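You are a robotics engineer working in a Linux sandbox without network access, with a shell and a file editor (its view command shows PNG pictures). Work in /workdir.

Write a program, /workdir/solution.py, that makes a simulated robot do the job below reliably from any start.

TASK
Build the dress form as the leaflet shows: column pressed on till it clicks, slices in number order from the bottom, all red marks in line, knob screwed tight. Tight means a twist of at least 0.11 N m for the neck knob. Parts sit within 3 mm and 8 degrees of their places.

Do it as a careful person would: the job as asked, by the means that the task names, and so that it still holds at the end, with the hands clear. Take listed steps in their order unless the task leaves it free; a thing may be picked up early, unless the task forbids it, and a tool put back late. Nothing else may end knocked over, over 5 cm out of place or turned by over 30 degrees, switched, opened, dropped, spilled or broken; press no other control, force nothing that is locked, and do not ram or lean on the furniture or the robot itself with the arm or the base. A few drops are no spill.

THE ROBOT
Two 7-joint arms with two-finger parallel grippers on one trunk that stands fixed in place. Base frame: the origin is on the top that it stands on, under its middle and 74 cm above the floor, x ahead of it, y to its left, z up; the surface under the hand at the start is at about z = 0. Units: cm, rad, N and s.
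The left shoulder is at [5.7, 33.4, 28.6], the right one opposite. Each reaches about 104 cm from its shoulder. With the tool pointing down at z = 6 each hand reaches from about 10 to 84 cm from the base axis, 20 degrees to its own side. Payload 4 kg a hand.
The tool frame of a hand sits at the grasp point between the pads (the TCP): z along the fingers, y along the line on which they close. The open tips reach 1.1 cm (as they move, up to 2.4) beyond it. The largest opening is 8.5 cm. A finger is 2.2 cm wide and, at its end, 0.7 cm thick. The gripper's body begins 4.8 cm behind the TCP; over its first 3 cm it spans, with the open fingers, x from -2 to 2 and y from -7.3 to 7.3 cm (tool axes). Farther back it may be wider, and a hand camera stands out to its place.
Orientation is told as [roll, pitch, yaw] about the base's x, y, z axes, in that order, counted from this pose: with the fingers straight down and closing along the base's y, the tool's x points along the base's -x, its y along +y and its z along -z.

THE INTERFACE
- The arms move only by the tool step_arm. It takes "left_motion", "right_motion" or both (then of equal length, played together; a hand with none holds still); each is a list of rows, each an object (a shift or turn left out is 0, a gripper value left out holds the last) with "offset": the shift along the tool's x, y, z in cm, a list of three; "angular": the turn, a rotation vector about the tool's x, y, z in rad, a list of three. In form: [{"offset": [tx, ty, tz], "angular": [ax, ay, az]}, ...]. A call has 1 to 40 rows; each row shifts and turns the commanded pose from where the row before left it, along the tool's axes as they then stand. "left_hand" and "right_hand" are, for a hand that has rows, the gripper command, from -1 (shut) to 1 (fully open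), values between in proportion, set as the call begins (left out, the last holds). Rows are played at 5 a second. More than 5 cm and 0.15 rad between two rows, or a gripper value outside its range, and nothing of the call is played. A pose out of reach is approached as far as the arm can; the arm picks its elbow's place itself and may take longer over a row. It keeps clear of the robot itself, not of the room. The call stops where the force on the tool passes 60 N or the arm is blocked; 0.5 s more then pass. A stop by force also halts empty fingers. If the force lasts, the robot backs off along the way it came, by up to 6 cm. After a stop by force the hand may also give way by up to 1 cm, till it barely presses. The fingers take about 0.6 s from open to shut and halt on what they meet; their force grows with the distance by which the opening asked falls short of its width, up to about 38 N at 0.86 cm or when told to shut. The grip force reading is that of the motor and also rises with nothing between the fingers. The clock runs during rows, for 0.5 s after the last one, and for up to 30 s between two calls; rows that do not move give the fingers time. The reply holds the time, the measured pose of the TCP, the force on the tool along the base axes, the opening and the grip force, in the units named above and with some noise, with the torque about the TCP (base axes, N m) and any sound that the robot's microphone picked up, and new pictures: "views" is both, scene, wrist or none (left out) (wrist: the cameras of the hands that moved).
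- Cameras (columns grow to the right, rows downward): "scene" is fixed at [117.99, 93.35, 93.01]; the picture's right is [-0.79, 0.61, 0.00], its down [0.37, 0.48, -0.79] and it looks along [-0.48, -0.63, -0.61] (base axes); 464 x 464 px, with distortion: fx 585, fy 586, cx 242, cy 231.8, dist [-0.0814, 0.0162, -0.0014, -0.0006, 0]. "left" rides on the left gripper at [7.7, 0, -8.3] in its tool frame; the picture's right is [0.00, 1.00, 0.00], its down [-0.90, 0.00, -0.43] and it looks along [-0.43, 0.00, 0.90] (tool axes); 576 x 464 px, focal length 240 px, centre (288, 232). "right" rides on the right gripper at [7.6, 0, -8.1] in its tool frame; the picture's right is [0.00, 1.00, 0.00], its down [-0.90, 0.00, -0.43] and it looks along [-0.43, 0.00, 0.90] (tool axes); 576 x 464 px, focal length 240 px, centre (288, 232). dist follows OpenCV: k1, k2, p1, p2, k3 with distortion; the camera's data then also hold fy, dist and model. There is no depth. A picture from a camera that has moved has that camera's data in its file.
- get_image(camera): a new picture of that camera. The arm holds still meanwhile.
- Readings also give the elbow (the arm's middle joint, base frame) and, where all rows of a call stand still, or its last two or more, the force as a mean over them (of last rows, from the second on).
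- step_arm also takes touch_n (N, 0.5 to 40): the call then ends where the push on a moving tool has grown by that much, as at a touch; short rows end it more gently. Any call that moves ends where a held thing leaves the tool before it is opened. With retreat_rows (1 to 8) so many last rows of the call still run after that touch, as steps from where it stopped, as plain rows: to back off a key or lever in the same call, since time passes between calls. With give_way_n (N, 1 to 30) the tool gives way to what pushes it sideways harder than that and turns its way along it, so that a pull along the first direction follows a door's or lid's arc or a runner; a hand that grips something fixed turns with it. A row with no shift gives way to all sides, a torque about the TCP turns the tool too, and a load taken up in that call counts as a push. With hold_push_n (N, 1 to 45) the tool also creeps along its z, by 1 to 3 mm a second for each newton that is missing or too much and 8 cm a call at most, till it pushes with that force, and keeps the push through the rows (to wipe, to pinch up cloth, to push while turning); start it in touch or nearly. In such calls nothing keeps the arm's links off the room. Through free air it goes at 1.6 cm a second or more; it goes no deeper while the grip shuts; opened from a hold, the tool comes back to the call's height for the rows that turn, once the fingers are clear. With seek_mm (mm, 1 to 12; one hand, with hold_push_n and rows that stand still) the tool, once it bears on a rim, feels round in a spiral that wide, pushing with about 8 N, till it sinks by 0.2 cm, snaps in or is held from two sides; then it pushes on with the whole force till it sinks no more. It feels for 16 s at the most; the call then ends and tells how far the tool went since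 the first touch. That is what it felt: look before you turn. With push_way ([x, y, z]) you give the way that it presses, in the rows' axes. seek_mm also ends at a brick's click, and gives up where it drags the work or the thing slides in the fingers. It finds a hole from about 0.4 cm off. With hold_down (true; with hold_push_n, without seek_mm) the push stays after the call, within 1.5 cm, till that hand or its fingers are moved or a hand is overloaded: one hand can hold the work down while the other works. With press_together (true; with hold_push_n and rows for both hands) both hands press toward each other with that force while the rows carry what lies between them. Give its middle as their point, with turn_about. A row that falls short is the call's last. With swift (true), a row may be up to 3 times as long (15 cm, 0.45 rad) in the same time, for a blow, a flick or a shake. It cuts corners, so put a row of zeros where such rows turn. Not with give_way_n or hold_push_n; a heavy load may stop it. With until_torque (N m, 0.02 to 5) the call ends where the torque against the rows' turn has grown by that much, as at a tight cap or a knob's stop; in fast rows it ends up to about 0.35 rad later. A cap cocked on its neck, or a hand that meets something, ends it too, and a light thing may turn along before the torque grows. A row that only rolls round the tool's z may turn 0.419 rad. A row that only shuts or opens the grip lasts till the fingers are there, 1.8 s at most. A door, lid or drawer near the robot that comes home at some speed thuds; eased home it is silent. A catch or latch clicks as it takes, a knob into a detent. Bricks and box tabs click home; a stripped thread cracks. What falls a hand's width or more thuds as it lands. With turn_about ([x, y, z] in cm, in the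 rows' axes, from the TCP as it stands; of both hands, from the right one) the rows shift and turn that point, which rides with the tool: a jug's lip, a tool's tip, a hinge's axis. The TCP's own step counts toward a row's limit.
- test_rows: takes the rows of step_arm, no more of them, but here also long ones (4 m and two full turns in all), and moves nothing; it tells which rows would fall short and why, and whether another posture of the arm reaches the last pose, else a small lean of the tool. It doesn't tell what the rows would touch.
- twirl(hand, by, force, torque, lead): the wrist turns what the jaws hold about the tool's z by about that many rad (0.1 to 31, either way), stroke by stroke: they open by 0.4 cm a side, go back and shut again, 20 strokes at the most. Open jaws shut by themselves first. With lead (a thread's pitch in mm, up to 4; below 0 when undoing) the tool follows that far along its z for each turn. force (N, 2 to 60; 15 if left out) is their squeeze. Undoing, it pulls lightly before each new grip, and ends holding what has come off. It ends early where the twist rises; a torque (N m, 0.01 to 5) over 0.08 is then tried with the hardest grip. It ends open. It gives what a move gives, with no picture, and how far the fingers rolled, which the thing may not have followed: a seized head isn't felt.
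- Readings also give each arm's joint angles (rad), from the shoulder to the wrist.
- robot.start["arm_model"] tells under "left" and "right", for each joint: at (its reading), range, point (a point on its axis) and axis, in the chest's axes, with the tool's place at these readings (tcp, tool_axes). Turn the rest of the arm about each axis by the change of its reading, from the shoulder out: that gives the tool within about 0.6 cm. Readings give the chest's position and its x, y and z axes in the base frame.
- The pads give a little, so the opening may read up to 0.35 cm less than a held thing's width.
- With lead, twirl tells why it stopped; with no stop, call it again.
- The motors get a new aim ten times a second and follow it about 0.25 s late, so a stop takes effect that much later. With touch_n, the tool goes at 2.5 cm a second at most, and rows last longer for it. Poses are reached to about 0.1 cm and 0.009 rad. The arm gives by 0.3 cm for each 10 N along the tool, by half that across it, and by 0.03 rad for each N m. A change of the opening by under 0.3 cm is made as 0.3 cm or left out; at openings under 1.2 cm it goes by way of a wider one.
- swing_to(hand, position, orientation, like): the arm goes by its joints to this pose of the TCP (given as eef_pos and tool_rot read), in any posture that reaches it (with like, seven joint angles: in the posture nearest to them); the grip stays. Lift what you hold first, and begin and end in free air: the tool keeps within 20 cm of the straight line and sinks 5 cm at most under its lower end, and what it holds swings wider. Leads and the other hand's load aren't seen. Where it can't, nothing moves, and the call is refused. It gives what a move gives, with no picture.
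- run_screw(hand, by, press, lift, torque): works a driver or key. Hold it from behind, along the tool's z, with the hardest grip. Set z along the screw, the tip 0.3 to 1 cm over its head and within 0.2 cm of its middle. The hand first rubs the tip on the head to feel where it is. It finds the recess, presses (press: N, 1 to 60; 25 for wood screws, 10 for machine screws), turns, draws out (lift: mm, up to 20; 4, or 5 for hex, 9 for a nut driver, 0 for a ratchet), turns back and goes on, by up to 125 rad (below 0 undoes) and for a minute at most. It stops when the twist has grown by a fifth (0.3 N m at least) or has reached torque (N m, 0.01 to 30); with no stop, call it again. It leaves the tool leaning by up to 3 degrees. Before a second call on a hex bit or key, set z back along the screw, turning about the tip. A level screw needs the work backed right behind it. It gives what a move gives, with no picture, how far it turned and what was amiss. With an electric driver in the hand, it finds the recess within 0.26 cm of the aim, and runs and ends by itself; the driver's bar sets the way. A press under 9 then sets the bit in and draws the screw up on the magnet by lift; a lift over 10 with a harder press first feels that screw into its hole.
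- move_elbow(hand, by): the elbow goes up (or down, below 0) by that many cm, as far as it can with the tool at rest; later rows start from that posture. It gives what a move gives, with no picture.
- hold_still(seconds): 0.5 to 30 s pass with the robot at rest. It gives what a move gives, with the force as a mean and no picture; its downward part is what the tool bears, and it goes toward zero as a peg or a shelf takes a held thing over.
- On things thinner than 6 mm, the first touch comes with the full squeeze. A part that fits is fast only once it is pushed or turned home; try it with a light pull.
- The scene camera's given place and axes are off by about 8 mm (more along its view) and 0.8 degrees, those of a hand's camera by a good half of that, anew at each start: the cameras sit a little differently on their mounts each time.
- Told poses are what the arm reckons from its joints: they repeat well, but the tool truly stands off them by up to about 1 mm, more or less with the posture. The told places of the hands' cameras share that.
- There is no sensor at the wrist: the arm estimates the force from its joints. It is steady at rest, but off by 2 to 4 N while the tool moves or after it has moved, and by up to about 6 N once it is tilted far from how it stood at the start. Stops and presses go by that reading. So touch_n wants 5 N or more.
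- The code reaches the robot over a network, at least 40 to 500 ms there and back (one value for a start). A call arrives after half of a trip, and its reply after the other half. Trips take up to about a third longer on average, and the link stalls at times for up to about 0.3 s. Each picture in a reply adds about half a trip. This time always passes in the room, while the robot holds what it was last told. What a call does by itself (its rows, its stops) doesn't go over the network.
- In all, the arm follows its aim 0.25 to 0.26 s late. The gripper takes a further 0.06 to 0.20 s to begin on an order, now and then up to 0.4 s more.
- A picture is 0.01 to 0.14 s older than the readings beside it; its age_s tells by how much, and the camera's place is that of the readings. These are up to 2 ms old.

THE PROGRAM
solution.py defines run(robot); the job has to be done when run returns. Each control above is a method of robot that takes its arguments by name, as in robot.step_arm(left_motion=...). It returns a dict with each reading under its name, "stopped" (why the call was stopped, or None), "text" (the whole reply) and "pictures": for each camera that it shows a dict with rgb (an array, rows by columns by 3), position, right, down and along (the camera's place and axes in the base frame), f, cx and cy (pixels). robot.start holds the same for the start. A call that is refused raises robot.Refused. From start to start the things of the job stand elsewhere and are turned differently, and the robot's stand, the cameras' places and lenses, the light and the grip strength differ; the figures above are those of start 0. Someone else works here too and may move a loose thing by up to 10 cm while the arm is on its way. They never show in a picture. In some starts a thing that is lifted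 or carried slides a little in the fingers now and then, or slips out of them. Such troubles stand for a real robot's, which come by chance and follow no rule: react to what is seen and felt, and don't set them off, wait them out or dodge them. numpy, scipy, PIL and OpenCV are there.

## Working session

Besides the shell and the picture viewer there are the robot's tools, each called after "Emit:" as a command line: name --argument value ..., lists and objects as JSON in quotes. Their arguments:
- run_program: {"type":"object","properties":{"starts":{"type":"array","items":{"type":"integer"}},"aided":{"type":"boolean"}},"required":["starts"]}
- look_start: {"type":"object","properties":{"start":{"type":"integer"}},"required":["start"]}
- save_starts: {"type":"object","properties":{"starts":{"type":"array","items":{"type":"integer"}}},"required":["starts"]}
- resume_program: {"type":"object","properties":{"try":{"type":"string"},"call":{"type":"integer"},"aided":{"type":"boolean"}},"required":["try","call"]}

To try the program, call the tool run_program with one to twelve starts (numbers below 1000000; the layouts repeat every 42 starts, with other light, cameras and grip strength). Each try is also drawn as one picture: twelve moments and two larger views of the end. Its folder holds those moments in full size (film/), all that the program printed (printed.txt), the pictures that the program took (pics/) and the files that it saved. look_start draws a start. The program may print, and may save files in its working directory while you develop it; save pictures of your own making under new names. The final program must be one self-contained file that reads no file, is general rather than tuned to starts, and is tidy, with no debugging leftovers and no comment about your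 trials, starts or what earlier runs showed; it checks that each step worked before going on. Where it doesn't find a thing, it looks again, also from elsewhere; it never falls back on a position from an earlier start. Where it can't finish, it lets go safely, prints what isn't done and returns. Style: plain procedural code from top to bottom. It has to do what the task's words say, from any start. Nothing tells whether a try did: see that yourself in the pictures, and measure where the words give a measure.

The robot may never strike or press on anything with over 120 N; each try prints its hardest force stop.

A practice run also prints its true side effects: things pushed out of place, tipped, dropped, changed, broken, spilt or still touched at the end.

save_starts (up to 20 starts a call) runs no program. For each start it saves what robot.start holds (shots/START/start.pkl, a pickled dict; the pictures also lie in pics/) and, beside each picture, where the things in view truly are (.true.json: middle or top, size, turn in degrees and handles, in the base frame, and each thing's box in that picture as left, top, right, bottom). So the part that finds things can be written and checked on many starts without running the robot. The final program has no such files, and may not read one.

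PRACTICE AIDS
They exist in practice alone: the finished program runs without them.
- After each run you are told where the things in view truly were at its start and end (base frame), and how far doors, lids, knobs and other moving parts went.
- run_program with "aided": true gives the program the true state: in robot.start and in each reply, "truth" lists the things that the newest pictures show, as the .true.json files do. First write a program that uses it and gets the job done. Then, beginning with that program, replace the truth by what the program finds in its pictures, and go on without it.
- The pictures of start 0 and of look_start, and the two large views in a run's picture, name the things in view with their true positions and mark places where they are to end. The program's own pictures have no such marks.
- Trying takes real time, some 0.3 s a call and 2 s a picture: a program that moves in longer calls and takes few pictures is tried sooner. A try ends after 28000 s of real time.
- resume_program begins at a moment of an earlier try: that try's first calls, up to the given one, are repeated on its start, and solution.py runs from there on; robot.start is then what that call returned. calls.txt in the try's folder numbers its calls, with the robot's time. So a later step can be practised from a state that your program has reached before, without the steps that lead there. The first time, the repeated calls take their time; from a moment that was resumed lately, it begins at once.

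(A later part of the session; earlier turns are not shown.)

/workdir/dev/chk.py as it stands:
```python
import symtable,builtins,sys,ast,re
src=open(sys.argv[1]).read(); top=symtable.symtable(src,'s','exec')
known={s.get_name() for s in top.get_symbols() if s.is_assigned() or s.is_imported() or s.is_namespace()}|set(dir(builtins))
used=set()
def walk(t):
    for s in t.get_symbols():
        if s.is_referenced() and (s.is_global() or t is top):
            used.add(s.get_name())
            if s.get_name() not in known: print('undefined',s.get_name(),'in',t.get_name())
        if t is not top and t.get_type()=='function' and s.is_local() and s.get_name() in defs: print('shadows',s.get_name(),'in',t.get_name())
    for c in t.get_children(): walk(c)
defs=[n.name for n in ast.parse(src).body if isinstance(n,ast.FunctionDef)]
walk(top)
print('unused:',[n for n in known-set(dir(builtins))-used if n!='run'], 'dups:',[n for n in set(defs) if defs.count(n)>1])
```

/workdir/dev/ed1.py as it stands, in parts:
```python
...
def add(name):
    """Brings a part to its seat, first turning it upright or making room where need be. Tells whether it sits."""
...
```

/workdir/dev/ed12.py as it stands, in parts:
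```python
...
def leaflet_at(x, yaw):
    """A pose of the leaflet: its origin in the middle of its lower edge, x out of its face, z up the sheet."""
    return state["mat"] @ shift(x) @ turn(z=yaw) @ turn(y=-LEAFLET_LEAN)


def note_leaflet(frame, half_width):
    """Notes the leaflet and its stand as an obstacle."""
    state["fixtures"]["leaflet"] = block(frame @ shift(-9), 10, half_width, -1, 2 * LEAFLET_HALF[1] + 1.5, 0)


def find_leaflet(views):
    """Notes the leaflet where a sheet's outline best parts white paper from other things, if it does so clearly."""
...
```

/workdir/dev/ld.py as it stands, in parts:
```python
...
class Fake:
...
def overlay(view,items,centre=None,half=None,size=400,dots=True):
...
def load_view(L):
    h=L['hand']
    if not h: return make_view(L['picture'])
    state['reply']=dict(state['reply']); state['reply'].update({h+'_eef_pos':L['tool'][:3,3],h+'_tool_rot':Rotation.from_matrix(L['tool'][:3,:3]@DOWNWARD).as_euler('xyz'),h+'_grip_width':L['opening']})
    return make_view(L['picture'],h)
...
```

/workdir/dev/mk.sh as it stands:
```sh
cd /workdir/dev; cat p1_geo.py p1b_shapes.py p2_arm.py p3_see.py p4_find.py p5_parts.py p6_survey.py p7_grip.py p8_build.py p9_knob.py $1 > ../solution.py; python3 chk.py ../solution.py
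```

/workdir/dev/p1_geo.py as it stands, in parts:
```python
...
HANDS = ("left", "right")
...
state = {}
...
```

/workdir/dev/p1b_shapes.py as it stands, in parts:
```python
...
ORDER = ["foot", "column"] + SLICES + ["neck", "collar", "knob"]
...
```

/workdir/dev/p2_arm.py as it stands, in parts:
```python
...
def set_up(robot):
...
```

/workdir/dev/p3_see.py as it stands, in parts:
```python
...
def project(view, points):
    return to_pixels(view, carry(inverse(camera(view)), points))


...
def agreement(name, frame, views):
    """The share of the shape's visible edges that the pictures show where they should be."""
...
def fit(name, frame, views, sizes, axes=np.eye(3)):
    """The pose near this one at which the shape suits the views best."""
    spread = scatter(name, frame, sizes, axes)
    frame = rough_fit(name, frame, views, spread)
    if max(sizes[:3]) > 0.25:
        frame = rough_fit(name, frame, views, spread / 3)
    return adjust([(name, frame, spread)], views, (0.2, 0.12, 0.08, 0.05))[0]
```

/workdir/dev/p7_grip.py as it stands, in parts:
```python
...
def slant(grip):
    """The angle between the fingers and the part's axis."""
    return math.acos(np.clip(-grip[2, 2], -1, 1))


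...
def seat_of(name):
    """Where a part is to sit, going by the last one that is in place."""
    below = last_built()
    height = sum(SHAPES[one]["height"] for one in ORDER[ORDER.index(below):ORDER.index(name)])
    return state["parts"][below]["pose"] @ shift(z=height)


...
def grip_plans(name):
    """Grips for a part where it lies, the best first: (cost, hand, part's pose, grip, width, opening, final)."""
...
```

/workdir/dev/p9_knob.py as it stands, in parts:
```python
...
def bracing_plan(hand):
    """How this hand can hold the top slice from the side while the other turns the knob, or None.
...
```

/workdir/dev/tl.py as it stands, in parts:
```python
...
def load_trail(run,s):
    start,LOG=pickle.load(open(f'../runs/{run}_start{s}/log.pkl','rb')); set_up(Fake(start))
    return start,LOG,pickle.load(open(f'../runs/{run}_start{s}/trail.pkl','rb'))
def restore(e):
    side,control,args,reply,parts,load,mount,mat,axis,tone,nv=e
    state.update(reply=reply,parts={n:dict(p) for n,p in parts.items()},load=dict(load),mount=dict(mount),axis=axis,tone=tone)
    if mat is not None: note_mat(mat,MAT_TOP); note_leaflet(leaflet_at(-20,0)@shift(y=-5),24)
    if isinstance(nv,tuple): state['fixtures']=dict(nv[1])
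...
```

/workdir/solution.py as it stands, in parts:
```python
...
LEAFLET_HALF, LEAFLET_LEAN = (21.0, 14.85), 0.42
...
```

```bash
cd /workdir/dev; cat p9_knob.py; cat t28.py; cat tl.py; cat t56.py
```

```text
# ---------------------------------------------------------------- screwing the knob on

KNOB_GRIP = grip_at((0, 0, ROUND_GRIPS["knob"][0]), 0, 0, 0.55, ROUND_GRIPS["knob"][1])
BRACE_RISE, PITCH_MM, TWIST = 12.0, 1.0, 0.2


def bracing_plan(hand):
    """How this hand can hold the top slice from the side while the other turns the knob, or None.

    Tells the tool's pose, the width held and the elbow's swivel.
    """
    half_width, front, back = SLICE_SIZES[len(SLICES)]
    options = np.array([(quarter, lean, swivel) for quarter in range(4) for swivel in (0, -0.8, 0.8, -1.6, 1.6)
                        for lean in (1.57, -1.57, -1.48, -1.39)])
    widths = np.where(options[:, 0] % 2, 2 * half_width, front + back)
    goals = np.array([state["parts"][SLICES[-1]]["pose"] @ shift(0, (back - front) / 2 * (1 - quarter % 2), 0.25)
                      @ turn(z=quarter * math.pi / 2) @ shift(-0.8 * np.sign(lean))
                      @ grip_at((0, 0, 0), 0, lean, 0, width, 1.1 * np.sign(lean))
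                      for (quarter, lean, _), width in zip(options, widths)])
    skip, spheres = ORDER[-6:], hand_spheres(6.0)
    costs = 0.8 * (options[:, 0] % 2) + 0.1 * np.abs(options[:, 2]) + setbacks(goals)
    for stage in (raised(goals, BRACE_RISE), goals):
        angles, miss = posture(hand, stage, options[:, 2])
        room = joint_room(hand, angles)
        gaps = clearance(hand, angles, spheres, skip, parked_joints(other(hand)), stage)
        across = np.maximum(0, angles[:, 0] * (1 if hand == "right" else -1) - 0.9)
        costs += np.where((miss < 0.15) & (room > 0.07) & (gaps > 1.0),
                          2 * np.maximum(0, 0.3 - room) + 0.3 * np.maximum(0, 2.5 - gaps) + 3 * across, np.inf)
    turning = posture(other(hand), seats("knob") @ KNOB_GRIP)[0]
    gaps = np.min([clearance(hand, angles, spheres, skip, theirs, goals) for theirs in turning], axis=0)
    costs += np.where(gaps > 0.5, 0.6 * np.maximum(0, 2.5 - gaps), np.inf)
    k = np.argmin(costs)
    trace("bracing plan", hand, costs[k], options[k], gaps[k])  #D
    return (goals[k], widths[k], options[k, 2]) if np.isfinite(costs[k]) else None


def brace(hand):
    """Takes hold of the top slice from the side, so that the slices don't turn with the knob. Tells whether it did."""
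    goal, width, swivel = state["braces"][hand]
    park(other(hand))
    park(hand)
    if any(swing(hand, raised(goal, BRACE_RISE + more), swivel) for more in (0, 5, 10)):
        move(hand, [raised(goal, 6)], FULL_OPENING, rest=1)
        trace("brace", hand, joints(hand), apart(tool(hand), raised(goal, 6)))  #D
        if apart(tool(hand), raised(goal, 6))[0] < 0.5 and close_on(hand, goal, width, min(FULL_OPENING, width + 2.5), UP):
            state["bracing"] = hand
            return True
        move(hand, [raised(goal, BRACE_RISE)])
        park(hand)
    state["failed"].append(goal)
    return False


def unbrace():
    """Lets go of the top slice and takes that hand away."""
    hand, state["bracing"] = state["bracing"], None
    if hand:
        move(hand, [], min(FULL_OPENING, width_of(hand) + 2.5), rest=5)
        move(hand, [raised(aim(hand), by) for by in (0.5, 1.5, 3, 6, BRACE_RISE)])
        park(hand)


def pull_on(hand):
    """The upward force on a hand."""
    return state["reply"][hand + "_ft_force"][2]


def roll_of(hand, angles):
    """The last joint's angle, counted the way that tightens a right-hand thread."""
    arm = state["arm"][hand]
    return angles[..., 6] * np.sign(arm["axes"][6] @ arm["tool"][:3, 2])


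def start_thread(hand):
    """Sets the held knob on the stud and turns it on a little. Tells whether it then stands a light pull."""
    grip = inverse(state["load"][hand][1])
    rolls = roll_of(hand, posture(hand, seats("knob") @ grip)[0])
    spin = np.argmin(seating_costs(hand, "knob", grip[None], width_of(hand))[0] + 0.7 * rolls) * math.pi / 4
    for offset in OFFSETS:
        goal = line_up(hand, spin) if holds(hand) else None
        if goal is None:
            break
        lower_on(hand, shift(*offset) @ goal)
        axis, by = shift(*offset) @ seat_of("knob"), np.clip(2.7 - roll_of(hand, joints(hand)), 0.2, 4.6)
        move(hand, [axis @ turn(z=-step) @ inverse(axis) @ aim(hand) for step in np.arange(0.14, by, 0.14)],
             rest=1, hold_push_n=5)
        trace("   first turn", by, joints(hand), (tool(hand) - goal)[:3, 3] * 10, state["reply"][hand + "_ft_force"], said()[:200])  #D
        move(hand, [raised(aim(hand), 0.2)], rest=2)
        bearing, before = tool(hand), pull_on(other(hand))
        for _ in range(5):
            move(hand, [raised(aim(hand), 0.3)], stride=0.15, rest=2)
            trace("   pull", (tool(hand) - bearing)[:3, 3] * 10, state["reply"][hand + "_ft_force"], pull_on(other(hand)) - before, said()[:200])  #D
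            if holds(hand) and pull_on(other(hand)) - before > 2.0:
                move(hand, [bearing], stride=0.3)
                return True
    return False


def knob_gap(hand):
    """Looks at the knob on the stud. Tells how far it stands above its seat, or None where it isn't there."""
    seat = seat_of("knob")
    views = [view for view in (look_at(seat[:3, 3] + UP, 15, [hand], leans=(0.6, 0.8, 1.0)),) if view]
    frame = fit("knob", raised(seat, 0.25), views, (0.07, 0.07, 0.3, 0.005, 0.005, 0.01))
    score = match("knob", frame, views)
    trace("   knob", show(frame), (frame - seat)[:3, 3] * 10, score)  #D
    state["parts"]["knob"].update(pose=frame, score=score)
    return (frame - seat)[2, 3] if score > 0.35 else None


def tighten(hand):
    """Turns the knob down its thread. Tells whether the twist has risen to what it should be."""
    grip = raised(seat_of("knob") @ KNOB_GRIP, 0.25)[:3, 3]
    for _ in range(5):
        move(hand, [], ROUND_GRIPS["knob"][1] + 0.9, rest=3)
        move(hand, [tool_at(grip, yaw_and_lean(tool(hand))[0])], stride=0.5, rest=1)
        command(hand, "twirl", hand=hand, by=31, force=20, torque=TWIST, lead=PITCH_MM)
        trace("   twirl", joints(hand)[[2, 6]], (tool(hand)[:3, 3] - grip) * 10, width_of(hand), width_of(other(hand)), said()[:250])  #D
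        tight = "rose to the torque" in state["reply"]["text"]
        if tight:
            break
    move(hand, [raised(aim(hand), by) for by in (0.7, 1.7, 3.2, 5)])
    return tight


def reach_knob(hand):
    """Brings the open hand over the knob on the stud. Tells whether it got there."""
    goals = raised(seats("knob") @ KNOB_GRIP, 4)
    best = np.argmin(ease(hand, goals, hand_spheres(FULL_OPENING)) + effort(hand, goals))
    return travel(hand, goals[best], FULL_OPENING, rest=1)


def screw_on(hand):
    """Screws the knob on while the other hand holds the top slice, and notes whether it is down and tight."""
    knob = state["parts"]["knob"]
    if brace(other(hand)) and (start_thread(hand) if holds(hand) else reach_knob(hand)):
        state["load"][hand] = None
        knob["pose"] = raised(seat_of("knob"), 0.5)
        for _ in range(2):
            tight, gap = tighten(hand), knob_gap(hand)
            knob["built"] = tight and gap is not None and gap < 0.35
            if knob["built"] or gap is None or not reach_knob(hand):
                break
    park(hand)
    unbrace()


# ---------------------------------------------------------------- the job

def work_on(name):
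    """Takes a part one step on: to its seat, or upright onto the mat. Tells whether the work can go on."""
    if not (find(name) or find(name)):
        return False
    frame = state["parts"][name]["pose"]
    if name == "foot":
        note_foot()
        return True
    if name == "knob":
        state["braces"] = {hand: bracing_plan(hand) for hand in HANDS}
        turners = [hand for hand in HANDS if state["braces"][other(hand)]]
        if not turners:
            return False
        if apart(frame, seat_of(name))[0] < 1.0 and tilt(frame) < 0.25:
            screw_on(turners[0])
            return True
    elif note_seated(name):
        return True
    if name == "collar" and abs(frame[2, 3] - POST_TOP) < 0.2 and tilt(frame) < 0.05:
        state["fixtures"]["post"] = block(frame, *disc(0.6, -POST_TOP, 0))
    plans = grip_plans(name)
    if not plans:
        make_room(name)
    elif pick(name, plans[0]):
        hand, final = plans[0][1], plans[0][6]
        if final:
            (screw_on if name == "knob" else mount)(hand)
        if holds(hand):
            put_down(hand)
    return not any(holds(hand) for hand in HANDS)


def stand_back():
    """Lets go of what the hands still hold and takes them away."""
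    for hand in HANDS:
        if holds(hand):
            put_down(hand)
    for hand in HANDS:
        park(hand)


def missing():
    return [name for name in ORDER if not state["parts"][name]["built"]]


def run(robot):
    set_up(robot)
    try:  #D
        build()  #D
    finally:  #D
        import pickle  #D
        pickle.dump((robot.start, state["views"]), open("log.pkl", "wb"))  #D
        pickle.dump(state["trail"], open("trail.pkl", "wb"))  #D


def build():  #D
    tries = dict.fromkeys(ORDER, 0)
    going = survey()
    while going and missing() and tries[missing()[0]] < 14:
        tries[missing()[0]] += 1
        going = work_on(missing()[0])
    stand_back()
    print("Not in place: " + ", ".join(missing()) if missing() else "The dress form is built and its knob is tight.")
exec(open('/workdir/dev/ld.py').read())
trace=lambda *a:None
def offline_survey(s,run='*'):
    start,V=load_survey(s,run)
    view=[v for v in V if not v['hand']][-1]; views=[v for v in V if v['hand']][:12]
    mat, contrast = find_mat([view], shift(50), 40, np.arange(-1.57, 1.57, 0.05), 1.0)
    note_mat(find_mat([view], mat, 3, np.arange(-0.05, 0.051, 0.01), 0.3)[0], 7)
    note_mat(find_mat(views, state["mat"], 4, np.arange(-0.05, 0.051, 0.01), 0.3)[0], MAT_TOP)
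    note_mat_tones(views)
    calibrate(views, [], (1.0, 1.0, 0.6, 0.3, 0.2, 0.1))
    search("foot", views)
    calibrate(views, ["foot"], (0.5, 0.3, 0.2, 0.1, 0.05))
    for kind in KINDS: search(kind, views)
    calibrate(views, ["foot"] + SLICES, (0.2, 0.1, 0.05, 0.05))
    state['parts']['foot']['built']=True
    state['reply']=start
    return start,views
def load_state(s):
    f=f'/tmp/sv{s}.pkl'
    if not os.path.exists(f):
        start,_=offline_survey(s,'0*'); pickle.dump((start,{k:state[k] for k in ('parts','mount','mat','tone')}),open(f,'wb'))
    start,st=pickle.load(open(f,'rb')); set_up(Fake(start)); state.update(st); note_mat(st['mat'],MAT_TOP); note_foot()
if __name__=='__main__':
  for s in map(int,sys.argv[1:]):
    load_state(s)
    out=[];t=time.time()
    for n in ORDER[1:]:
        p=state['parts'][n]
        if n=='knob': state["braces"] = {hand: bracing_plan(hand) for hand in HANDS}
        if p['pose'] is None: out.append(n+':MISSING')
        else:
            P=grip_plans(n)
            d=np.linalg.norm((p['pose']-state['axis'])[:2,3])
            if not P: out.append(f'{n}:NONE(tilt {tilt(p["pose"]):.2f} d{d:.0f})')
            elif P[0][0]>2.6: out.append(f'{n}:{P[0][0]:.1f}{P[0][1][0]}{"" if P[0][6] else "*"} s{slant(P[0][3]):.1f} t{tilt(p["pose"]):.1f} d{d:.0f}')
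        p['pose']=seat_of(n); p['built']=True
    print(s,'%.0fs'%(time.time()-t),' | '.join(out),flush=True)
exec(open('/workdir/dev/ld.py').read())
def load_trail(run,s):
    start,LOG=pickle.load(open(f'../runs/{run}_start{s}/log.pkl','rb')); set_up(Fake(start))
    return start,LOG,pickle.load(open(f'../runs/{run}_start{s}/trail.pkl','rb'))
def restore(e):
    side,control,args,reply,parts,load,mount,mat,axis,tone,nv=e
    state.update(reply=reply,parts={n:dict(p) for n,p in parts.items()},load=dict(load),mount=dict(mount),axis=axis,tone=tone)
    if mat is not None: note_mat(mat,MAT_TOP); note_leaflet(leaflet_at(-20,0)@shift(y=-5),24)
    if isinstance(nv,tuple): state['fixtures']=dict(nv[1])
def frames_of(start,rows):
    F=[];f=start
    for r in rows:
        f=f@pose(r['offset'],Rotation.from_rotvec(r.get('angular',[0,0,0])).as_matrix()); F.append(f)
    return np.array(F)
exec(open('/workdir/dev/tl.py').read())
LEAFLET_HALF, LEAFLET_LEAN = (21.0, 14.85), 0.42
def find_leaflet(views):
    """The pose of the leaflet behind the mat: where a sheet's outline best parts paper from other things."""
    stands = np.array([state["mat"] @ shift(x) @ turn(z=yaw) @ turn(y=-LEAFLET_LEAN)
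                       for x, yaw in product(np.arange(-27, -14, 0.7), np.arange(-0.24, 0.25, 0.03))])
    frames = (stands[:, None] @ np.array([shift(y=y) for y in np.arange(-24, 24, 0.7)])).reshape(-1, 4, 4)
    def ring(grow, count=10):
        return np.c_[np.zeros(4 * count), rectangle(*np.add(LEAFLET_HALF, grow), count) + (0, LEAFLET_HALF[1])]
    score = np.zeros(len(frames))
    for view in views:
        inner, outer = (project(view, ring(grow) @ frames[:, :3, :3].transpose(0, 2, 1) + frames[:, None, :3, 3])
                        for grow in (-0.6, 0.6))
        red, green, blue = np.moveaxis(np.log(view["rgb"] + 8), -1, 0)
        paper = (blue - red + 0.5*green).astype(np.float32)
        score += np.sum(np.clip(sample(paper, inner) - sample(paper, outer), -0.15, 0.15) * is_free(view, inner) * is_free(view, outer), axis=1)
    k = np.argmax(score)
    far=np.linalg.norm(frames[:,:3,3]-frames[k,:3,3],axis=1)>4
    return frames[k], score[k], score[far].max(), ring(0,30)
ims=[]
done=set()
for d in sorted(glob.glob('../runs/01[4-7]_start*'),reverse=True)+sorted(glob.glob('../runs/01[0-3]_start*'),reverse=True):
    run,s=os.path.basename(d).split('_start')
    if int(s)%42 in done: continue
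    try: start,LOG,T=load_trail(run,s); restore(T[-1]); views=[load_view(L) for L in LOG[:14]]
    except Exception as e: continue
    done.add(int(s)%42)
    sc=[v for v in views if not v['hand']][-1:]; hv=[v for v in views if v['hand']]
    out=[]
    for vs in (sc,hv):
        t0=time.time(); f,a,b,ring=find_leaflet(vs); l=inverse(state['mat'])@f
        out.append('x %.1f y %.1f yaw %.2f score %.1f/%.1f (%.1fs)'%(l[0,3],l[1,3],math.atan2(-l[0,1],l[1,1]),a,b,time.time()-t0))
        if vs is sc: im=sc[0]['picture']['rgb'].copy()
        for p in project(sc[0],carry(f,ring)): cv2.circle(im,(int(p[0]),int(p[1])),1,(255,0,0) if vs is sc else (0,0,255),-1)
    cv2.putText(im,s,(5,25),0,0.9,(255,255,0),2); ims.append(cv2.resize(im,(320,320)))
    print(s,'mat',fmt(state['mat'])[:34],'|',out[0],'|',out[1],flush=True)
while len(ims)%5: ims.append(ims[0]*0)
cv2.imwrite('/tmp/m.png',np.vstack([np.hstack(ims[i:i+5]) for i in range(0,len(ims),5)])[...,::-1])
```

```bash
cd /workdir/dev; cat ld.py; cat > t60.py <<'EOF'
exec(open('/workdir/dev/tl.py').read())
trace=lambda *a:None
def plans_of():
    out={}
    for n in ORDER[1:]:
        p=state['parts'][n]
        if n=='knob':
            state["braces"] = {hand: bracing_plan(hand) for hand in HANDS}
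            out['brace']=''.join(h[0] for h in HANDS if state['braces'][h])
        if p['pose'] is None: out[n]='MISSING'
        else:
            P=grip_plans(n)
            out[n]='NONE' if not P else f'{P[0][0]:.1f}{P[0][1][0]}{"" if P[0][6] else "*"}'
        p['pose']=seat_of(n); p['built']=True
    return out
done=set(); todo=[]
for d in sorted(glob.glob('../runs/01[4-7]_start*'),reverse=True)+sorted(glob.glob('../runs/01[0-3]_start*'),reverse=True):
    run,s=os.path.basename(d).split('_start')
    if int(s)%42 in done or not os.path.exists(d+'/trail.pkl'): continue
    done.add(int(s)%42); todo.append((run,s))
for run,s in todo[int(sys.argv[1])::2]:
    try:
        start,LOG,T=load_trail(run,s)
        e=[e for e in T if e[8] is not None][0]
        res=[]
        for new in (0,1):
            set_up(Fake(start)); restore(e[:10]+(0,))
            views=[load_view(L) for L in LOG[:14]]; state['reply']=e[3]
            if new:
                note_leaflet(leaflet_at(-18, 0), LEAFLET_HALF[0] + 11)
                find_leaflet([v for v in views if v['hand']])
            else:
                for k in ('mast','hem','cloth'): state['fixtures'].pop(k)
                note_leaflet(leaflet_at(-60, 0), 2)
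            res.append(plans_of())
        print(run,s,'brace',res[1]['brace'],'|',' | '.join(f'{n}: {res[0][n]} -> {res[1][n]}' for n in res[0] if res[0][n]!=res[1][n]),'| none:',[n for n in res[1] if res[1][n] in('NONE','MISSING')],flush=True)
    except Exception as ex:
        print(run,s,'ERR',repr(ex),flush=True)
EOF
(OMP_NUM_THREADS=1 timeout 570 python3 t60.py 0 > /tmp/t60_0.txt 2>&1 &) ; OMP_NUM_THREADS=1 timeout 570 python3 t60.py 1 > /tmp/t60_1.txt 2>&1; sleep 5; cat /tmp/t60_0.txt /tmp/t60_1.txt
```

```text
import pickle,sys,os,glob,time,json
D=os.path.dirname(os.path.abspath('/workdir/dev/x'))
for f in sorted(glob.glob('/workdir/dev/p[0-9]*.py')): exec(compile(open(f).read(),f,'exec'))
from dv import save
np.set_printoptions(precision=3,suppress=True,linewidth=180)
class Fake:
    class Refused(Exception): pass
    def __init__(s,start): s.start=start
def old_view(L,w=8.53):
    h=L['hand']
    if h=='scene': return make_view(L['pic'])
    state['reply']={h+'_eef_pos':L['tool'][:3,3],h+'_tool_rot':Rotation.from_matrix(L['tool'][:3,:3]@DOWNWARD).as_euler('xyz'),h+'_grip_width':w}
    return make_view(L['pic'],h)
def overlay(view,items,centre=None,half=None,size=400,dots=True):
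    if centre is None:
        px=project(view,carry(items[0][1],SHAPES[items[0][0]]['skin'])); centre=(px.min(0)+px.max(0))/2; half=half or max(20,(px.max(0)-px.min(0)).max()*0.62)
    s=size/(2*half)
    M=np.array([[s,0,size/2-s*centre[0]],[0,s,size/2-s*centre[1]]])
    im=cv2.warpAffine(view['picture']['rgb'],M,(size,size),flags=cv2.INTER_CUBIC)
    for name,frame in items:
        if not dots: break
        pts,n,w=visible_edges(view,name,frame)
        if len(pts)==0: continue
        for p in project(view,carry(frame,pts))*s+M[:,2]:
            cv2.circle(im,(int(round(p[0]*16)),int(round(p[1]*16))),16,(0,255,255),-1,cv2.LINE_AA,4)
    return im
def fmt(T): return '%7.2f %7.2f %6.2f yaw %6.1f tilt %4.1f'%(*T[:3,3],math.degrees(heading(T)),math.degrees(tilt(T)))
def truth_items(start):
    T={}
    for t in start['truth']:
        if t['name']=='form slice':
            k=min(SLICE_SIZES,key=lambda k:abs(2*SLICE_SIZES[k][0]-t['size'][0])+abs(SLICE_SIZES[k][1]+SLICE_SIZES[k][2]-t['size'][1]))
            a,f,b=SLICE_SIZES[k]
            T[SLICES[k-1]]=(level((*t['centre'][:2],t['foot_top_z'][0]),math.radians(t['yaw']))@shift(y=(f-b)/2),t['tilt'],t)
        else: T[t['name'][5:]]=(level((*t['centre'][:2],t['foot_top_z'][0]),math.radians(t['yaw'])),t['tilt'],t)
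    return T
def side_view(view,frame,ur,vr,res=0.016):
    ax=frame[:3,2]; u=unit(np.cross(ax,camera(view)[:3,3]-frame[:3,3]))
    a,b=np.meshgrid(np.arange(ur[0],ur[1],res),np.arange(vr[1],vr[0],-res))
    im=sample(view['picture']['rgb'],project(view,frame[:3,3]+a[...,None]*u+b[...,None]*ax))
    im=np.ascontiguousarray(np.clip((im/255.)**0.75*300,0,255).astype(np.uint8))
    for i in np.arange(np.ceil(ur[0]*2),ur[1]*2):
        for j in np.arange(np.ceil(vr[0]*2),vr[1]*2):
            cv2.circle(im,(int((i/2-ur[0])/res+.5),int((vr[1]-j/2)/res+.5)),2 if (i%2==0 and j%2==0) else 1,(255,0,0) if i==0 or j==0 else (0,200,255),-1)
    return im
def ray_hit(view,px,z):
    c=camera(view);p=view['picture']; d=c[:3,:3]@[(px[0]+.5-p['cx'])/p['f'],(px[1]+.5-p['cy'])/p['f'],1]
    return c[:3,3]+d*(z-c[2,3])/d[2]
def load_view(L):
    h=L['hand']
    if not h: return make_view(L['picture'])
    state['reply']=dict(state['reply']); state['reply'].update({h+'_eef_pos':L['tool'][:3,3],h+'_tool_rot':Rotation.from_matrix(L['tool'][:3,:3]@DOWNWARD).as_euler('xyz'),h+'_grip_width':L['opening']})
    return make_view(L['picture'],h)
def load_survey(s,run='*'):
    start,LOG=pickle.load(open(sorted(glob.glob(f'../runs/{run}_start{s}/log.pkl'))[0 if run=='*' else -1],'rb')); set_up(Fake(start))
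    return start,[load_view(L) for L in LOG]
017 61 brace lr | slice 4: 2.0r -> 2.1l | none: []
017 51 brace lr |  | none: []
017 48 brace lr |  | none: []
017 46 brace lr |  | none: []
017 42 brace lr |  | none: []
017 16 brace lr | column: 9.9l* -> 10.0l* | none: []
016 8 brace lr |  | none: []
016 2 brace lr |  | none: []
017 55 brace lr |  | none: []
017 49 brace lr | slice 4: 4.1r -> 12.1l* | none: []
017 47 brace lr |  | none: []
017 43 brace lr | slice 5: 2.8r -> 9.3r* | none: []
017 17 brace lr | slice 4: 2.2r -> 2.4r | none: []
017 11 brace lr |  | none: []
016 3 brace r |  | none: []
016 18 brace lr |  | none: []
016 12 brace lr | slice 13: 0.9r -> 3.1l | none: []
```

```bash
cd /workdir/dev; sh mk.sh; mkdir -p old5; cp p[0-9]*.py old5/
```

```text
unused: ['label', 'slice_shape'] dups: []
```

Emit:
run_program --starts '[91,85]'

```text
start 91: the program ran to its end; ended at 1028 s after 459 calls; force stops 0; side effects: none; picture: runs/018_start91/film.png
truly, at the start (base frame, cm): form foot middle [51.5, 7.0, 2.7], turned 90.0 degrees; form slice middle [50.7, 19.0, 2.2], turned 174.0 degrees; form slice middle [39.3, -6.8, 2.2], turned -176.0 degrees; form slice middle [64.7, -16.1, 2.0], turned -115.0 degrees; form slice middle [33.3, 37.7, 1.9], turned 90.0 degrees; form slice middle [64.6, -0.3, 1.9], turned -109.0 degrees; form slice middle [41.1, 40.6, 2.2], turned 142.0 degrees; form slice middle [41.0, 31.8, 2.2], turned 14.0 degrees; form slice middle [49.8, -33.5, 2.2], turned -167.0 degrees; form slice middle [59.2, 19.2, 2.2], turned 90.0 degrees; form slice middle [39.6, -26.6, 2.2], turned -76.0 degrees; form slice middle [51.2, -8.6, 2.2], turned 138.0 degrees; form slice middle [60.3, 34.0, 2.2], turned 171.0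 degrees; form slice middle [38.8, 14.1, 2.2], turned -146.0 degrees; form slice middle [48.3, -17.8, 3.4], turned -152.0 degrees; form neck middle [61.6, -31.4, 2.2], turned -75.0 degrees
truly, at the end (base frame, cm): form foot middle [51.5, 7.0, 2.7], turned 90.0 degrees; form slice middle [51.4, 7.0, 8.2], turned 89.0 degrees; form slice middle [51.3, 7.0, 9.4], turned 90.0 degrees; form slice middle [51.5, 7.0, 10.6], turned 90.0 degrees; form slice middle [51.6, 7.0, 11.8], turned 90.0 degrees; form slice middle [51.6, 7.0, 13.0], turned 89.0 degrees; form slice middle [51.6, 7.0, 14.2], turned 89.0 degrees; form slice middle [51.6, 7.0, 15.4], turned 89.0 degrees; form slice middle [51.8, 7.0, 16.6], turned 89.0 degrees; form slice middle [52.0, 6.9, 17.8], turned 89.0 degrees; form slice middle [52.0, 7.0, 19.0], turned 89.0 degrees; form slice middle [51.8, 7.0, 20.2], turned 89.0 degrees; form slice middle [51.6, 6.9, 21.4], turned 89.0 degrees; form slice middle [51.5, 6.9, 22.6], turned 89.0 degrees; form slice middle [51.5, 6.9, 25.0], turned 90.0 degrees; form neck middle [51.6, 6.9, 25.1], turned -72.0 degrees
[ 0.47 -0.12  0.31]
 736.7    down [ 1.27 -0.42 -0.49] False [-1.1, -1.8, -0.3]
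 741.1    placed [51.64 6.83 24.10 yaw 90.7 tilt 0.2] [0.74 0.12 0.03] 0.67
 744.8    sweep right [ 0.85  0.56  0.17  1.85 -0.31  0.67  1.09] [ 0.33  0.83 -0.02  1.75 -0.79  0.94  1.8 ] 1.37
 749.0 confirm collar collar 0.74 [37.81 6.95 2.16 yaw -0.1 tilt 0.2]
 749.0    sweep right [ 0.33  0.83 -0.02  1.74 -0.79  0.95  1.8 ] [ 1.01  0.69  0.18  1.58 -0.15  0.89  0.8 ] 1.26
 759.9 pick collar right [37.80 6.95 2.16 yaw -0.1 tilt 0.2] 0.01 0.76 slant 0.0 open 2.0 cost 0.66
 764.6    shut 2.57 2.66 37.9 [ 0.06  0.28 -0.11] [-0.2, -0.6, -1.2]
 769.5    in hand [ 0.18 -0.55 -1.01] [ 12.02 -11.7    2.7 ] 0.78
 769.5    stack neck [51.67 6.81 24.10 yaw 90.4 tilt 0.1] [ 0.33 -0.12 -0.01] 0.81 off axis [ 1.31 -1.99]
 772.2    steer [-0.03 -0.7  -0.  ] [0.13 0.4  0.02]
 774.6    down [ 1.23 -0.2   1.22] False [-1.9, -2.0, 2.7]
 778.9    placed [51.64 6.77 26.11 yaw 1.2 tilt 0.1] [-0.27 -0.46  0.14] 0.81
 788.7 confirm knob knob 0.85 [56.02 50.23 -0.00 yaw -85.9 tilt 0.0]
 788.7 bracing plan left 0.0 [ 2.   -1.48  0.  ] 2.58
 788.7 bracing plan right 0.0 [ 0.   -1.48  0.  ] 2.54
 791.8 pick knob left [56.05 50.18 -0.01 yaw -86.4 tilt 0.1] 0.06 0.77 slant 0.0 open 2.0 cost 0.23
 796.2    shut 2.48 2.48 37.7 [ 0.3   0.25 -0.42] [-1.2, -0.4, 0.4]
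 810.2 brace right [ 0.15  0.74 -0.01  1.82 -1.66  1.39 -0.58] (np.float64(0.018285528781504325), np.float64(0.004976760182341378))
 814.5    shut 3.24 3.23 37.6 [ 0.17 -0.03  0.08] [-1.6, 2.6, -1.8]
 818.4    in hand [0.11 0.   1.11] [-4.31 -5.85 -4.09] 0.87
 818.4    stack collar [51.44 6.93 26.11 yaw 0.7 tilt 0.2] [-2.01  1.64  0.12] 0.73 off axis [-0.97 -0.8 ]
 822.3    steer [-0.49 -0.23  0.  ] [ 0.39  0.23 -0.39]
 824.5    down [0.79 0.33 5.31] True [-0.7, 0.0, 2.1]
 832.0    first turn 4.6 [ 0.13  0.64 -0.76  1.16  0.42  1.5   1.37] [-0.01 -0.07  4.51] [1.4, -1.3, 3.5] 
 834.8    pull [-0.2  0.1  0.8] [2.5, -1.9, -2.3] 1.9 
 836.3    pull [-0.4  0.2  2.5] [2.2, -2.4, -4.1] 4.4 
 900.3    twirl [-0.88  2.88] [ 1.27 -0.12  0.8 ] 3.73 3.24 fingers rolled: 14.137 / strokes: 6
 974.1    twirl [-0.85  2.88] [ 0.97 -0.72 -2.  ] 3.73 3.24 fingers rolled: 15.708 / strokes: 6
1011.4    twirl [-0.25  0.5 ] [ 1.37 -0.82 -0.3 ] 3.59 3.24 fingers rolled: 3.368 / strokes: 4 / stopped: the twist at the wrist rose to the torque asked for
1015.2    knob [51.47 6.87 26.48 yaw 0.5 tilt 0.2] [ 0.28 -0.67  0.8 ] 0.74
The dress form is built and its knob is tight.

start 85: the program ran to its end; ended at 1191 s after 497 calls; force stops 0; side effects: none; picture: runs/018_start85/film.png
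truly, at the start (base frame, cm): form foot middle [49.6, 10.1, 2.7], turned 158.0 degrees; form slice middle [32.7, 12.6, 2.2], turned -123.0 degrees; form slice middle [46.9, -13.0, 2.2], turned -125.0 degrees; form slice middle [70.0, -7.2, 2.2], turned 35.0 degrees; form slice middle [13.9, 15.3, 2.2], turned 70.0 degrees; form slice middle [78.6, -10.2, 2.2], turned 22.0 degrees; form slice middle [17.1, 38.4, 1.7], turned 136.0 degrees; form slice middle [26.9, 43.9, 1.9], turned 50.0 degrees; form slice middle [67.3, -26.0, 2.2], turned -94.0 degrees; form slice middle [45.7, 24.9, 1.9], turned 163.0 degrees; form slice middle [41.5, -6.2, 2.2], turned 44.0 degrees; form slice middle [52.6, -4.3, 2.2], turned 129.0 degrees; form slice middle [36.6, 32.6, 2.2], turned 116.0 degrees; form slice middle [28.2, 5.9, 2.2], turned 132.0 degrees; form slice middle [59.6, -13.3, 3.4], turned 90.0 degrees; form neck middle [80.5, -18.5, 1.1], turned -137.0 degrees
truly, at the end (base frame, cm): form foot middle [49.6, 10.1, 2.7], turned 157.0 degrees; form slice middle [49.6, 10.0, 8.2], turned 157.0 degrees; form slice middle [49.6, 9.9, 9.4], turned 157.0 degrees; form slice middle [49.7, 10.1, 10.6], turned 157.0 degrees; form slice middle [49.7, 10.2, 11.8], turned 157.0 degrees; form slice middle [49.8, 10.3, 13.0], turned 157.0 degrees; form slice middle [49.7, 10.2, 14.2], turned 157.0 degrees; form slice middle [49.7, 10.3, 15.4], turned 157.0 degrees; form slice middle [49.7, 10.3, 16.6], turned 157.0 degrees; form slice middle [49.8, 10.5, 17.8], turned 157.0 degrees; form slice middle [49.8, 10.5, 19.0], turned 158.0 degrees; form slice middle [49.7, 10.2, 20.2], turned 158.0 degrees; form slice middle [49.7, 10.0, 21.4], turned 158.0 degrees; form slice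 middle [49.6, 9.9, 22.6], turned 158.0 degrees; form slice middle [49.7, 10.0, 25.0], turned 157.0 degrees; form neck middle [49.7, 10.1, 25.1], turned 127.0 degrees
0.2] [ 0.39  0.11 -0.12] 0.64 off axis [ 0.76 -0.55]
 894.9    steer [-0.35  0.18 -0.  ] [ 0.35 -0.18  0.47]
 897.2    down [ 0.15 -0.28  0.37] False [0.4, 0.7, 0.5]
 902.0    placed [49.79 9.92 26.11 yaw -22.9 tilt 0.1] [ 0.13 -0.98  0.09] 0.81
 909.7 confirm knob knob 0.59 [15.20 27.41 1.21 yaw -75.5 tilt 0.3]
 909.7 bracing plan left 1.06 [ 1.   -1.57 -0.8 ] 2.31
 909.7 bracing plan right 1.14 [ 3.   -1.48  0.  ] 1.99
 914.6 pick knob right [15.23 27.43 1.20 yaw -75.5 tilt 0.3] 0.04 0.92 slant 0.15 open 2.0 cost 8.56
 919.4    shut 2.48 2.48 33.4 [ 0.07 -0.07 -0.11] [-0.4, 1.3, -2.1]
 920.8    places 12 fall 0.0
 935.6    in hand [-0.79  0.58  0.82] [-14.77   7.24   5.89] 0.87
 938.7 put down [50.98 -8.52 1.20 yaw -90.0 tilt 0.0] False [-0.23  0.14 -0.67] [0.3, -0.1, 3.8]
 946.1    elbow right 0.63 0.15 (np.float64(0.08169609361191936), np.float64(0.001880570457521468))
 949.1 confirm knob knob 0.77 [51.07 -8.46 1.20 yaw -5.8 tilt 0.2]
 949.1 bracing plan left 1.06 [ 1.   -1.57 -0.8 ] 2.31
 949.1 bracing plan right 1.14 [ 3.   -1.48  0.  ] 1.99
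 953.1 pick knob right [51.08 -8.46 1.20 yaw -5.8 tilt 0.1] 0.01 0.9 slant 0.0 open 2.0 cost 0.24
 957.6    shut 2.48 2.48 33.3 [-0.25 -0.1   0.15] [0.2, -1.1, 0.3]
 971.0 brace left [-0.33  1.01 -0.4   1.39 -0.98  1.71 -0.83] (np.float64(0.10016009206106329), np.float64(0.0011107473062888073))
 975.6    shut 6.56 6.56 34.2 [ 0.14  0.25 -0.21] [-0.5, 3.4, -2.0]
 980.1    far fit knob 0.66 0.83 (np.float64(0.5671631844950902), np.float64(0.004817358395837984))
 980.1    in hand [-3.47  0.29  5.71] [-7.67 -1.73 -0.59] 0.83
 980.1    stack collar [49.78 9.84 26.12 yaw -22.8 tilt 0.1] [-0.12 -0.76  0.16] 0.76 off axis [ 0.77 -2.29]
 981.9    steer [ 0.09  0.41 -0.  ] [-0.09 -0.41  0.04]
 984.4    down [ 0.21 -0.41  4.94] True [2.8, 0.6, -0.2]
 990.6    first turn 3.63 [ 0.89  0.78  0.35  0.73 -0.24  1.65 -2.36] [-0.59 -3.81  4.34] [0.7, 4.8, 5.4] 
 993.4    pull [-0.3 -0.1  0.2] [0.8, 5.3, -0.7] 0.3 
 995.0    pull [-0.6 -0.3  1. ] [0.8, 6.1, -2.5] 2.3 
1071.2    twirl [ 0.39 -2.7 ] [-0.69  2.4  -1.5 ] 3.6 6.56 fingers rolled: 16.057 / strokes: 6
1144.0    twirl [ 0.39 -2.7 ] [-0.59  2.   -1.1 ] 3.6 6.56 fingers rolled: 15.708 / strokes: 6
1172.1    twirl [ 0.14 -1.44] [-1.89  2.3   0.  ] 3.6 6.56 fingers rolled: 2.618 / strokes: 3 / stopped: the twist at the wrist rose to the torque asked for
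1176.6    knob [49.77 9.83 26.73 yaw -23.0 tilt 0.2] [-0.07 -0.11  3.3 ] 0.76
The dress form is built and its knob is tight.
```

```bash
cd /workdir; ls runs/018_start85 runs/018_start85/film; grep -hE "NOT PLACED|NOT CLEAR|LOST|failed|left the tool|REFUSED|missed|no glide|leant|hardest|make room|seek|leaflet" runs/018_start*/printed.txt | cut -c1-220; echo; grep -H "   knob \[" runs/01[5-8]_start*/printed.txt | cut -c1-150
```

```text
runs/018_start85:
calls.txt
film
film.png
log.pkl
pics
printed.txt
solution.py
trail.pkl

runs/018_start85/film:
00_0s.png
01_37s.png
02_71s.png
03_100s.png
04_201s.png
05_251s.png
06_366s.png
07_459s.png
08_630s.png
09_781s.png
10_1071s.png
11_1191s.png
  99.8 leaflet 10.8 [[  0.  -19.3]
 299.2    left the tool stopped in row 4 (right hand): the held thing left the tool; the commanded pose is now the measured one 0.0
 300.8    LOST slice 3 [66.92 -3.67 10.02 yaw 65.3 tilt 0.4] 
 300.8 no glide right [ 0.51  1.05  0.2   0.72 -0.18  1.37  0.77] [57.1  6.8 17.3] (-0.397750545134215, array([-0.00115917,  0.00280557,  0.        ])) [0.]
 366.0    seek [-0.89  1.85  2.14] [0.2, -2.9, 9.3] the right tool went since the first touch: [-0.06, 0.17, 0.0]
  82.1 leaflet 12.1 [[  0.09 -20.65]
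 489.4    left the tool stopped in row 4 (right hand): the held thing left the tool; the commanded pose is now the measured one 3.67
 491.0    LOST slice 8 [49.85 -33.74 8.24 yaw -166.9 tilt 1.0] 

runs/016_start1/printed.txt:1425.5    knob [49.56 10.26 26.48 yaw 21.0 tilt 0.2] [0.62 0.07 0.79] 0.79
runs/016_start10/printed.txt:1015.1    knob [51.37 7.04 26.50 yaw 2.8 tilt 0.2] [ 0.39 -0.66  0.95] 0.87
runs/016_start12/printed.txt: 986.2    knob [49.08 2.49 26.65 yaw -1.6 tilt 0.2] [0.74 0.43 2.5 ] 0.86
runs/016_start15/printed.txt:1127.0    knob [56.57 1.53 26.61 yaw 44.2 tilt 0.1] [-0.57  0.23  2.12] 0.84
runs/016_start16/printed.txt:1122.0    knob [51.59 6.91 26.50 yaw 43.1 tilt 0.2] [0.56 0.15 0.96] 0.67
runs/016_start18/printed.txt:1053.0    knob [49.35 2.54 26.60 yaw -1.5 tilt 0.1] [0.6  0.44 2.05] 0.78
runs/016_start2/printed.txt:1028.4    knob [45.59 6.17 26.53 yaw -2.2 tilt 0.1] [-0.05 -0.2   1.29] 0.82
runs/016_start3/printed.txt:1094.6    knob [56.47 11.87 26.47 yaw 0.9 tilt 0.2] [ 0.42 -0.62  0.67] 0.78
runs/016_start4/printed.txt:1033.6    knob [49.06 2.67 26.55 yaw -3.5 tilt 0.1] [0.61 0.18 1.46] 0.82
runs/016_start6/printed.txt:1085.5    knob [51.35 7.14 26.58 yaw -0.5 tilt 0.2] [-0.06 -0.27  1.84] 0.73
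runs/016_start8/printed.txt: 862.2    knob [51.63 6.80 26.40 yaw 0.7 tilt 0.2] [ 0.   -0.87  0.03] 0.85
runs/016_start9/printed.txt:1009.3    knob [45.47 6.08 26.56 yaw 1.9 tilt 0.2] [0.48 0.27 1.61] 0.79
runs/017_start11/printed.txt: 948.9    knob [56.49 1.93 26.47 yaw 0.8 tilt 0.0] [-0.37 -0.06  0.71] 0.74
runs/017_start16/printed.txt:1149.4    knob [51.55 6.82 26.45 yaw 43.4 tilt 0.0] [-0.22 -0.19  0.47] 0.66
runs/017_start17/printed.txt: 963.1    knob [56.08 2.10 26.50 yaw 1.8 tilt 0.2] [-0.32  0.52  0.96] 0.85
runs/017_start42/printed.txt:1202.9    knob [51.75 6.93 26.46 yaw 43.8 tilt 0.3] [-0.01 -0.42  0.58] 0.91
runs/017_start43/printed.txt:1152.5    knob [49.57 10.18 26.59 yaw 19.4 tilt 0.2] [-1.08 -0.05  1.93] 0.66
runs/017_start46/printed.txt: 980.0    knob [49.21 2.54 26.54 yaw 2.4 tilt 0.2] [0.96 0.46 1.39] 0.84
runs/017_start47/printed.txt: 963.4    knob [56.63 1.98 26.45 yaw 45.8 tilt 0.3] [-0.12 -0.47  0.54] 0.92
runs/017_start48/printed.txt:1088.3    knob [51.77 6.96 26.45 yaw -1.6 tilt 0.0] [-0.22 -0.37  0.53] 0.86
runs/017_start49/printed.txt:1124.4    knob [51.34 6.92 26.51 yaw 0.3 tilt 0.2] [-0.38  0.04  1.12] 0.83
runs/017_start51/printed.txt:1066.5    knob [45.64 5.79 26.45 yaw -2.3 tilt 0.2] [0.37 1.35 0.51] 0.77
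runs/017_start55/printed.txt:1007.5    knob [51.23 6.95 26.64 yaw -0.9 tilt 0.0] [0.41 0.12 2.37] 0.85
runs/017_start61/printed.txt:1018.8    knob [51.43 7.02 26.46 yaw 3.0 tilt 0.0] [-0.04 -0.34  0.61] 0.82
runs/018_start85/printed.txt:1176.6    knob [49.77 9.83 26.73 yaw -23.0 tilt 0.2] [-0.07 -0.11  3.3 ] 0.76
runs/018_start91/printed.txt:1015.2    knob [51.47 6.87 26.48 yaw 0.5 tilt 0.2] [ 0.28 -0.67  0.8 ] 0.74
```

View /workdir/runs/018_start85/film.png

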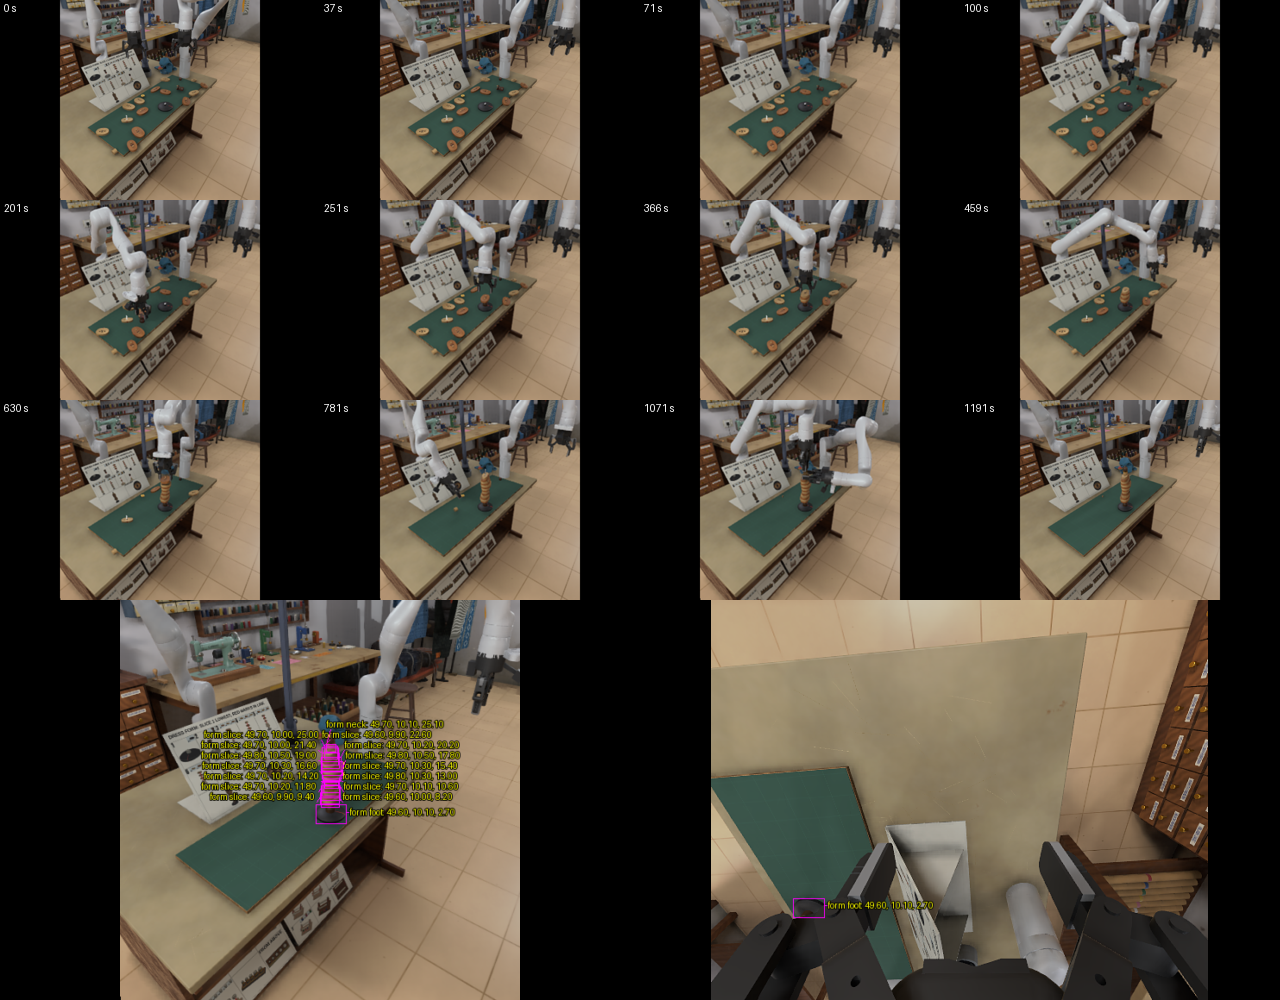

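```bash
cd /workdir/dev; cat > t61.py <<'EOF'
exec(open('/workdir/dev/tl.py').read())
trace=lambda *a:None
ims=[];ims2=[]
for run,s in [('018',85),('016',12),('017',55),('018',91),('016',8)]:
    start,LOG,T=load_trail(run,s); restore(T[-1]); v=load_view(LOG[-1]); P=state['parts']
    out=[]
    for n in ('slice 14','neck','collar','knob'):
        seat=P[n]['pose'].copy()
        if n=='knob': seat[2,3]=26.4
        f=fit(n,seat,[v],(0.03,0.03,0.25,0.005,0.005,0.01))
        out.append('%s dz %.1f (%.2f)'%(n,(f-seat)[2,3]*10,agreement(n,f,[v])))
    print(run,s,'lean %.2f'%slant(v['tool']),out)
    c=project(v,np.r_[P['knob']['pose'][:2,3],26.3][None])[0]
    ims.append(overlay(v,[('knob',P['knob']['pose'])],c,55,300,dots=False))
    ims2.append(overlay(v,[('knob',P['knob']['pose']),('collar',P['collar']['pose']),('neck',P['neck']['pose'])],c,55,300))
im=np.vstack([np.hstack(ims),np.hstack(ims2)])
im=np.clip((im/255.)**0.7*280,0,255).astype(np.uint8)
cv2.imwrite('/tmp/m.png',im[...,::-1])
EOF
OMP_NUM_THREADS=1 python3 t61.py
```

```text
018 85 lean 0.54 ['slice 14 dz 0.2 (0.58)', 'neck dz 3.2 (0.39)', 'collar dz 5.0 (0.35)', 'knob dz 3.1 (0.75)']
016 12 lean 0.58 ['slice 14 dz 2.7 (0.43)', 'neck dz 0.9 (0.46)', 'collar dz 3.7 (0.48)', 'knob dz 2.3 (0.86)']
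017 55 lean 0.46 ['slice 14 dz 0.2 (0.56)', 'neck dz 0.6 (0.50)', 'collar dz 5.6 (0.56)', 'knob dz 2.2 (0.87)']
018 91 lean 0.57 ['slice 14 dz 0.3 (0.55)', 'neck dz -0.3 (0.36)', 'collar dz 3.1 (0.51)', 'knob dz 0.9 (0.76)']
016 8 lean 0.51 ['slice 14 dz -2.3 (0.50)', 'neck dz -0.4 (0.46)', 'collar dz 0.2 (0.55)', 'knob dz 0.1 (0.85)']
```

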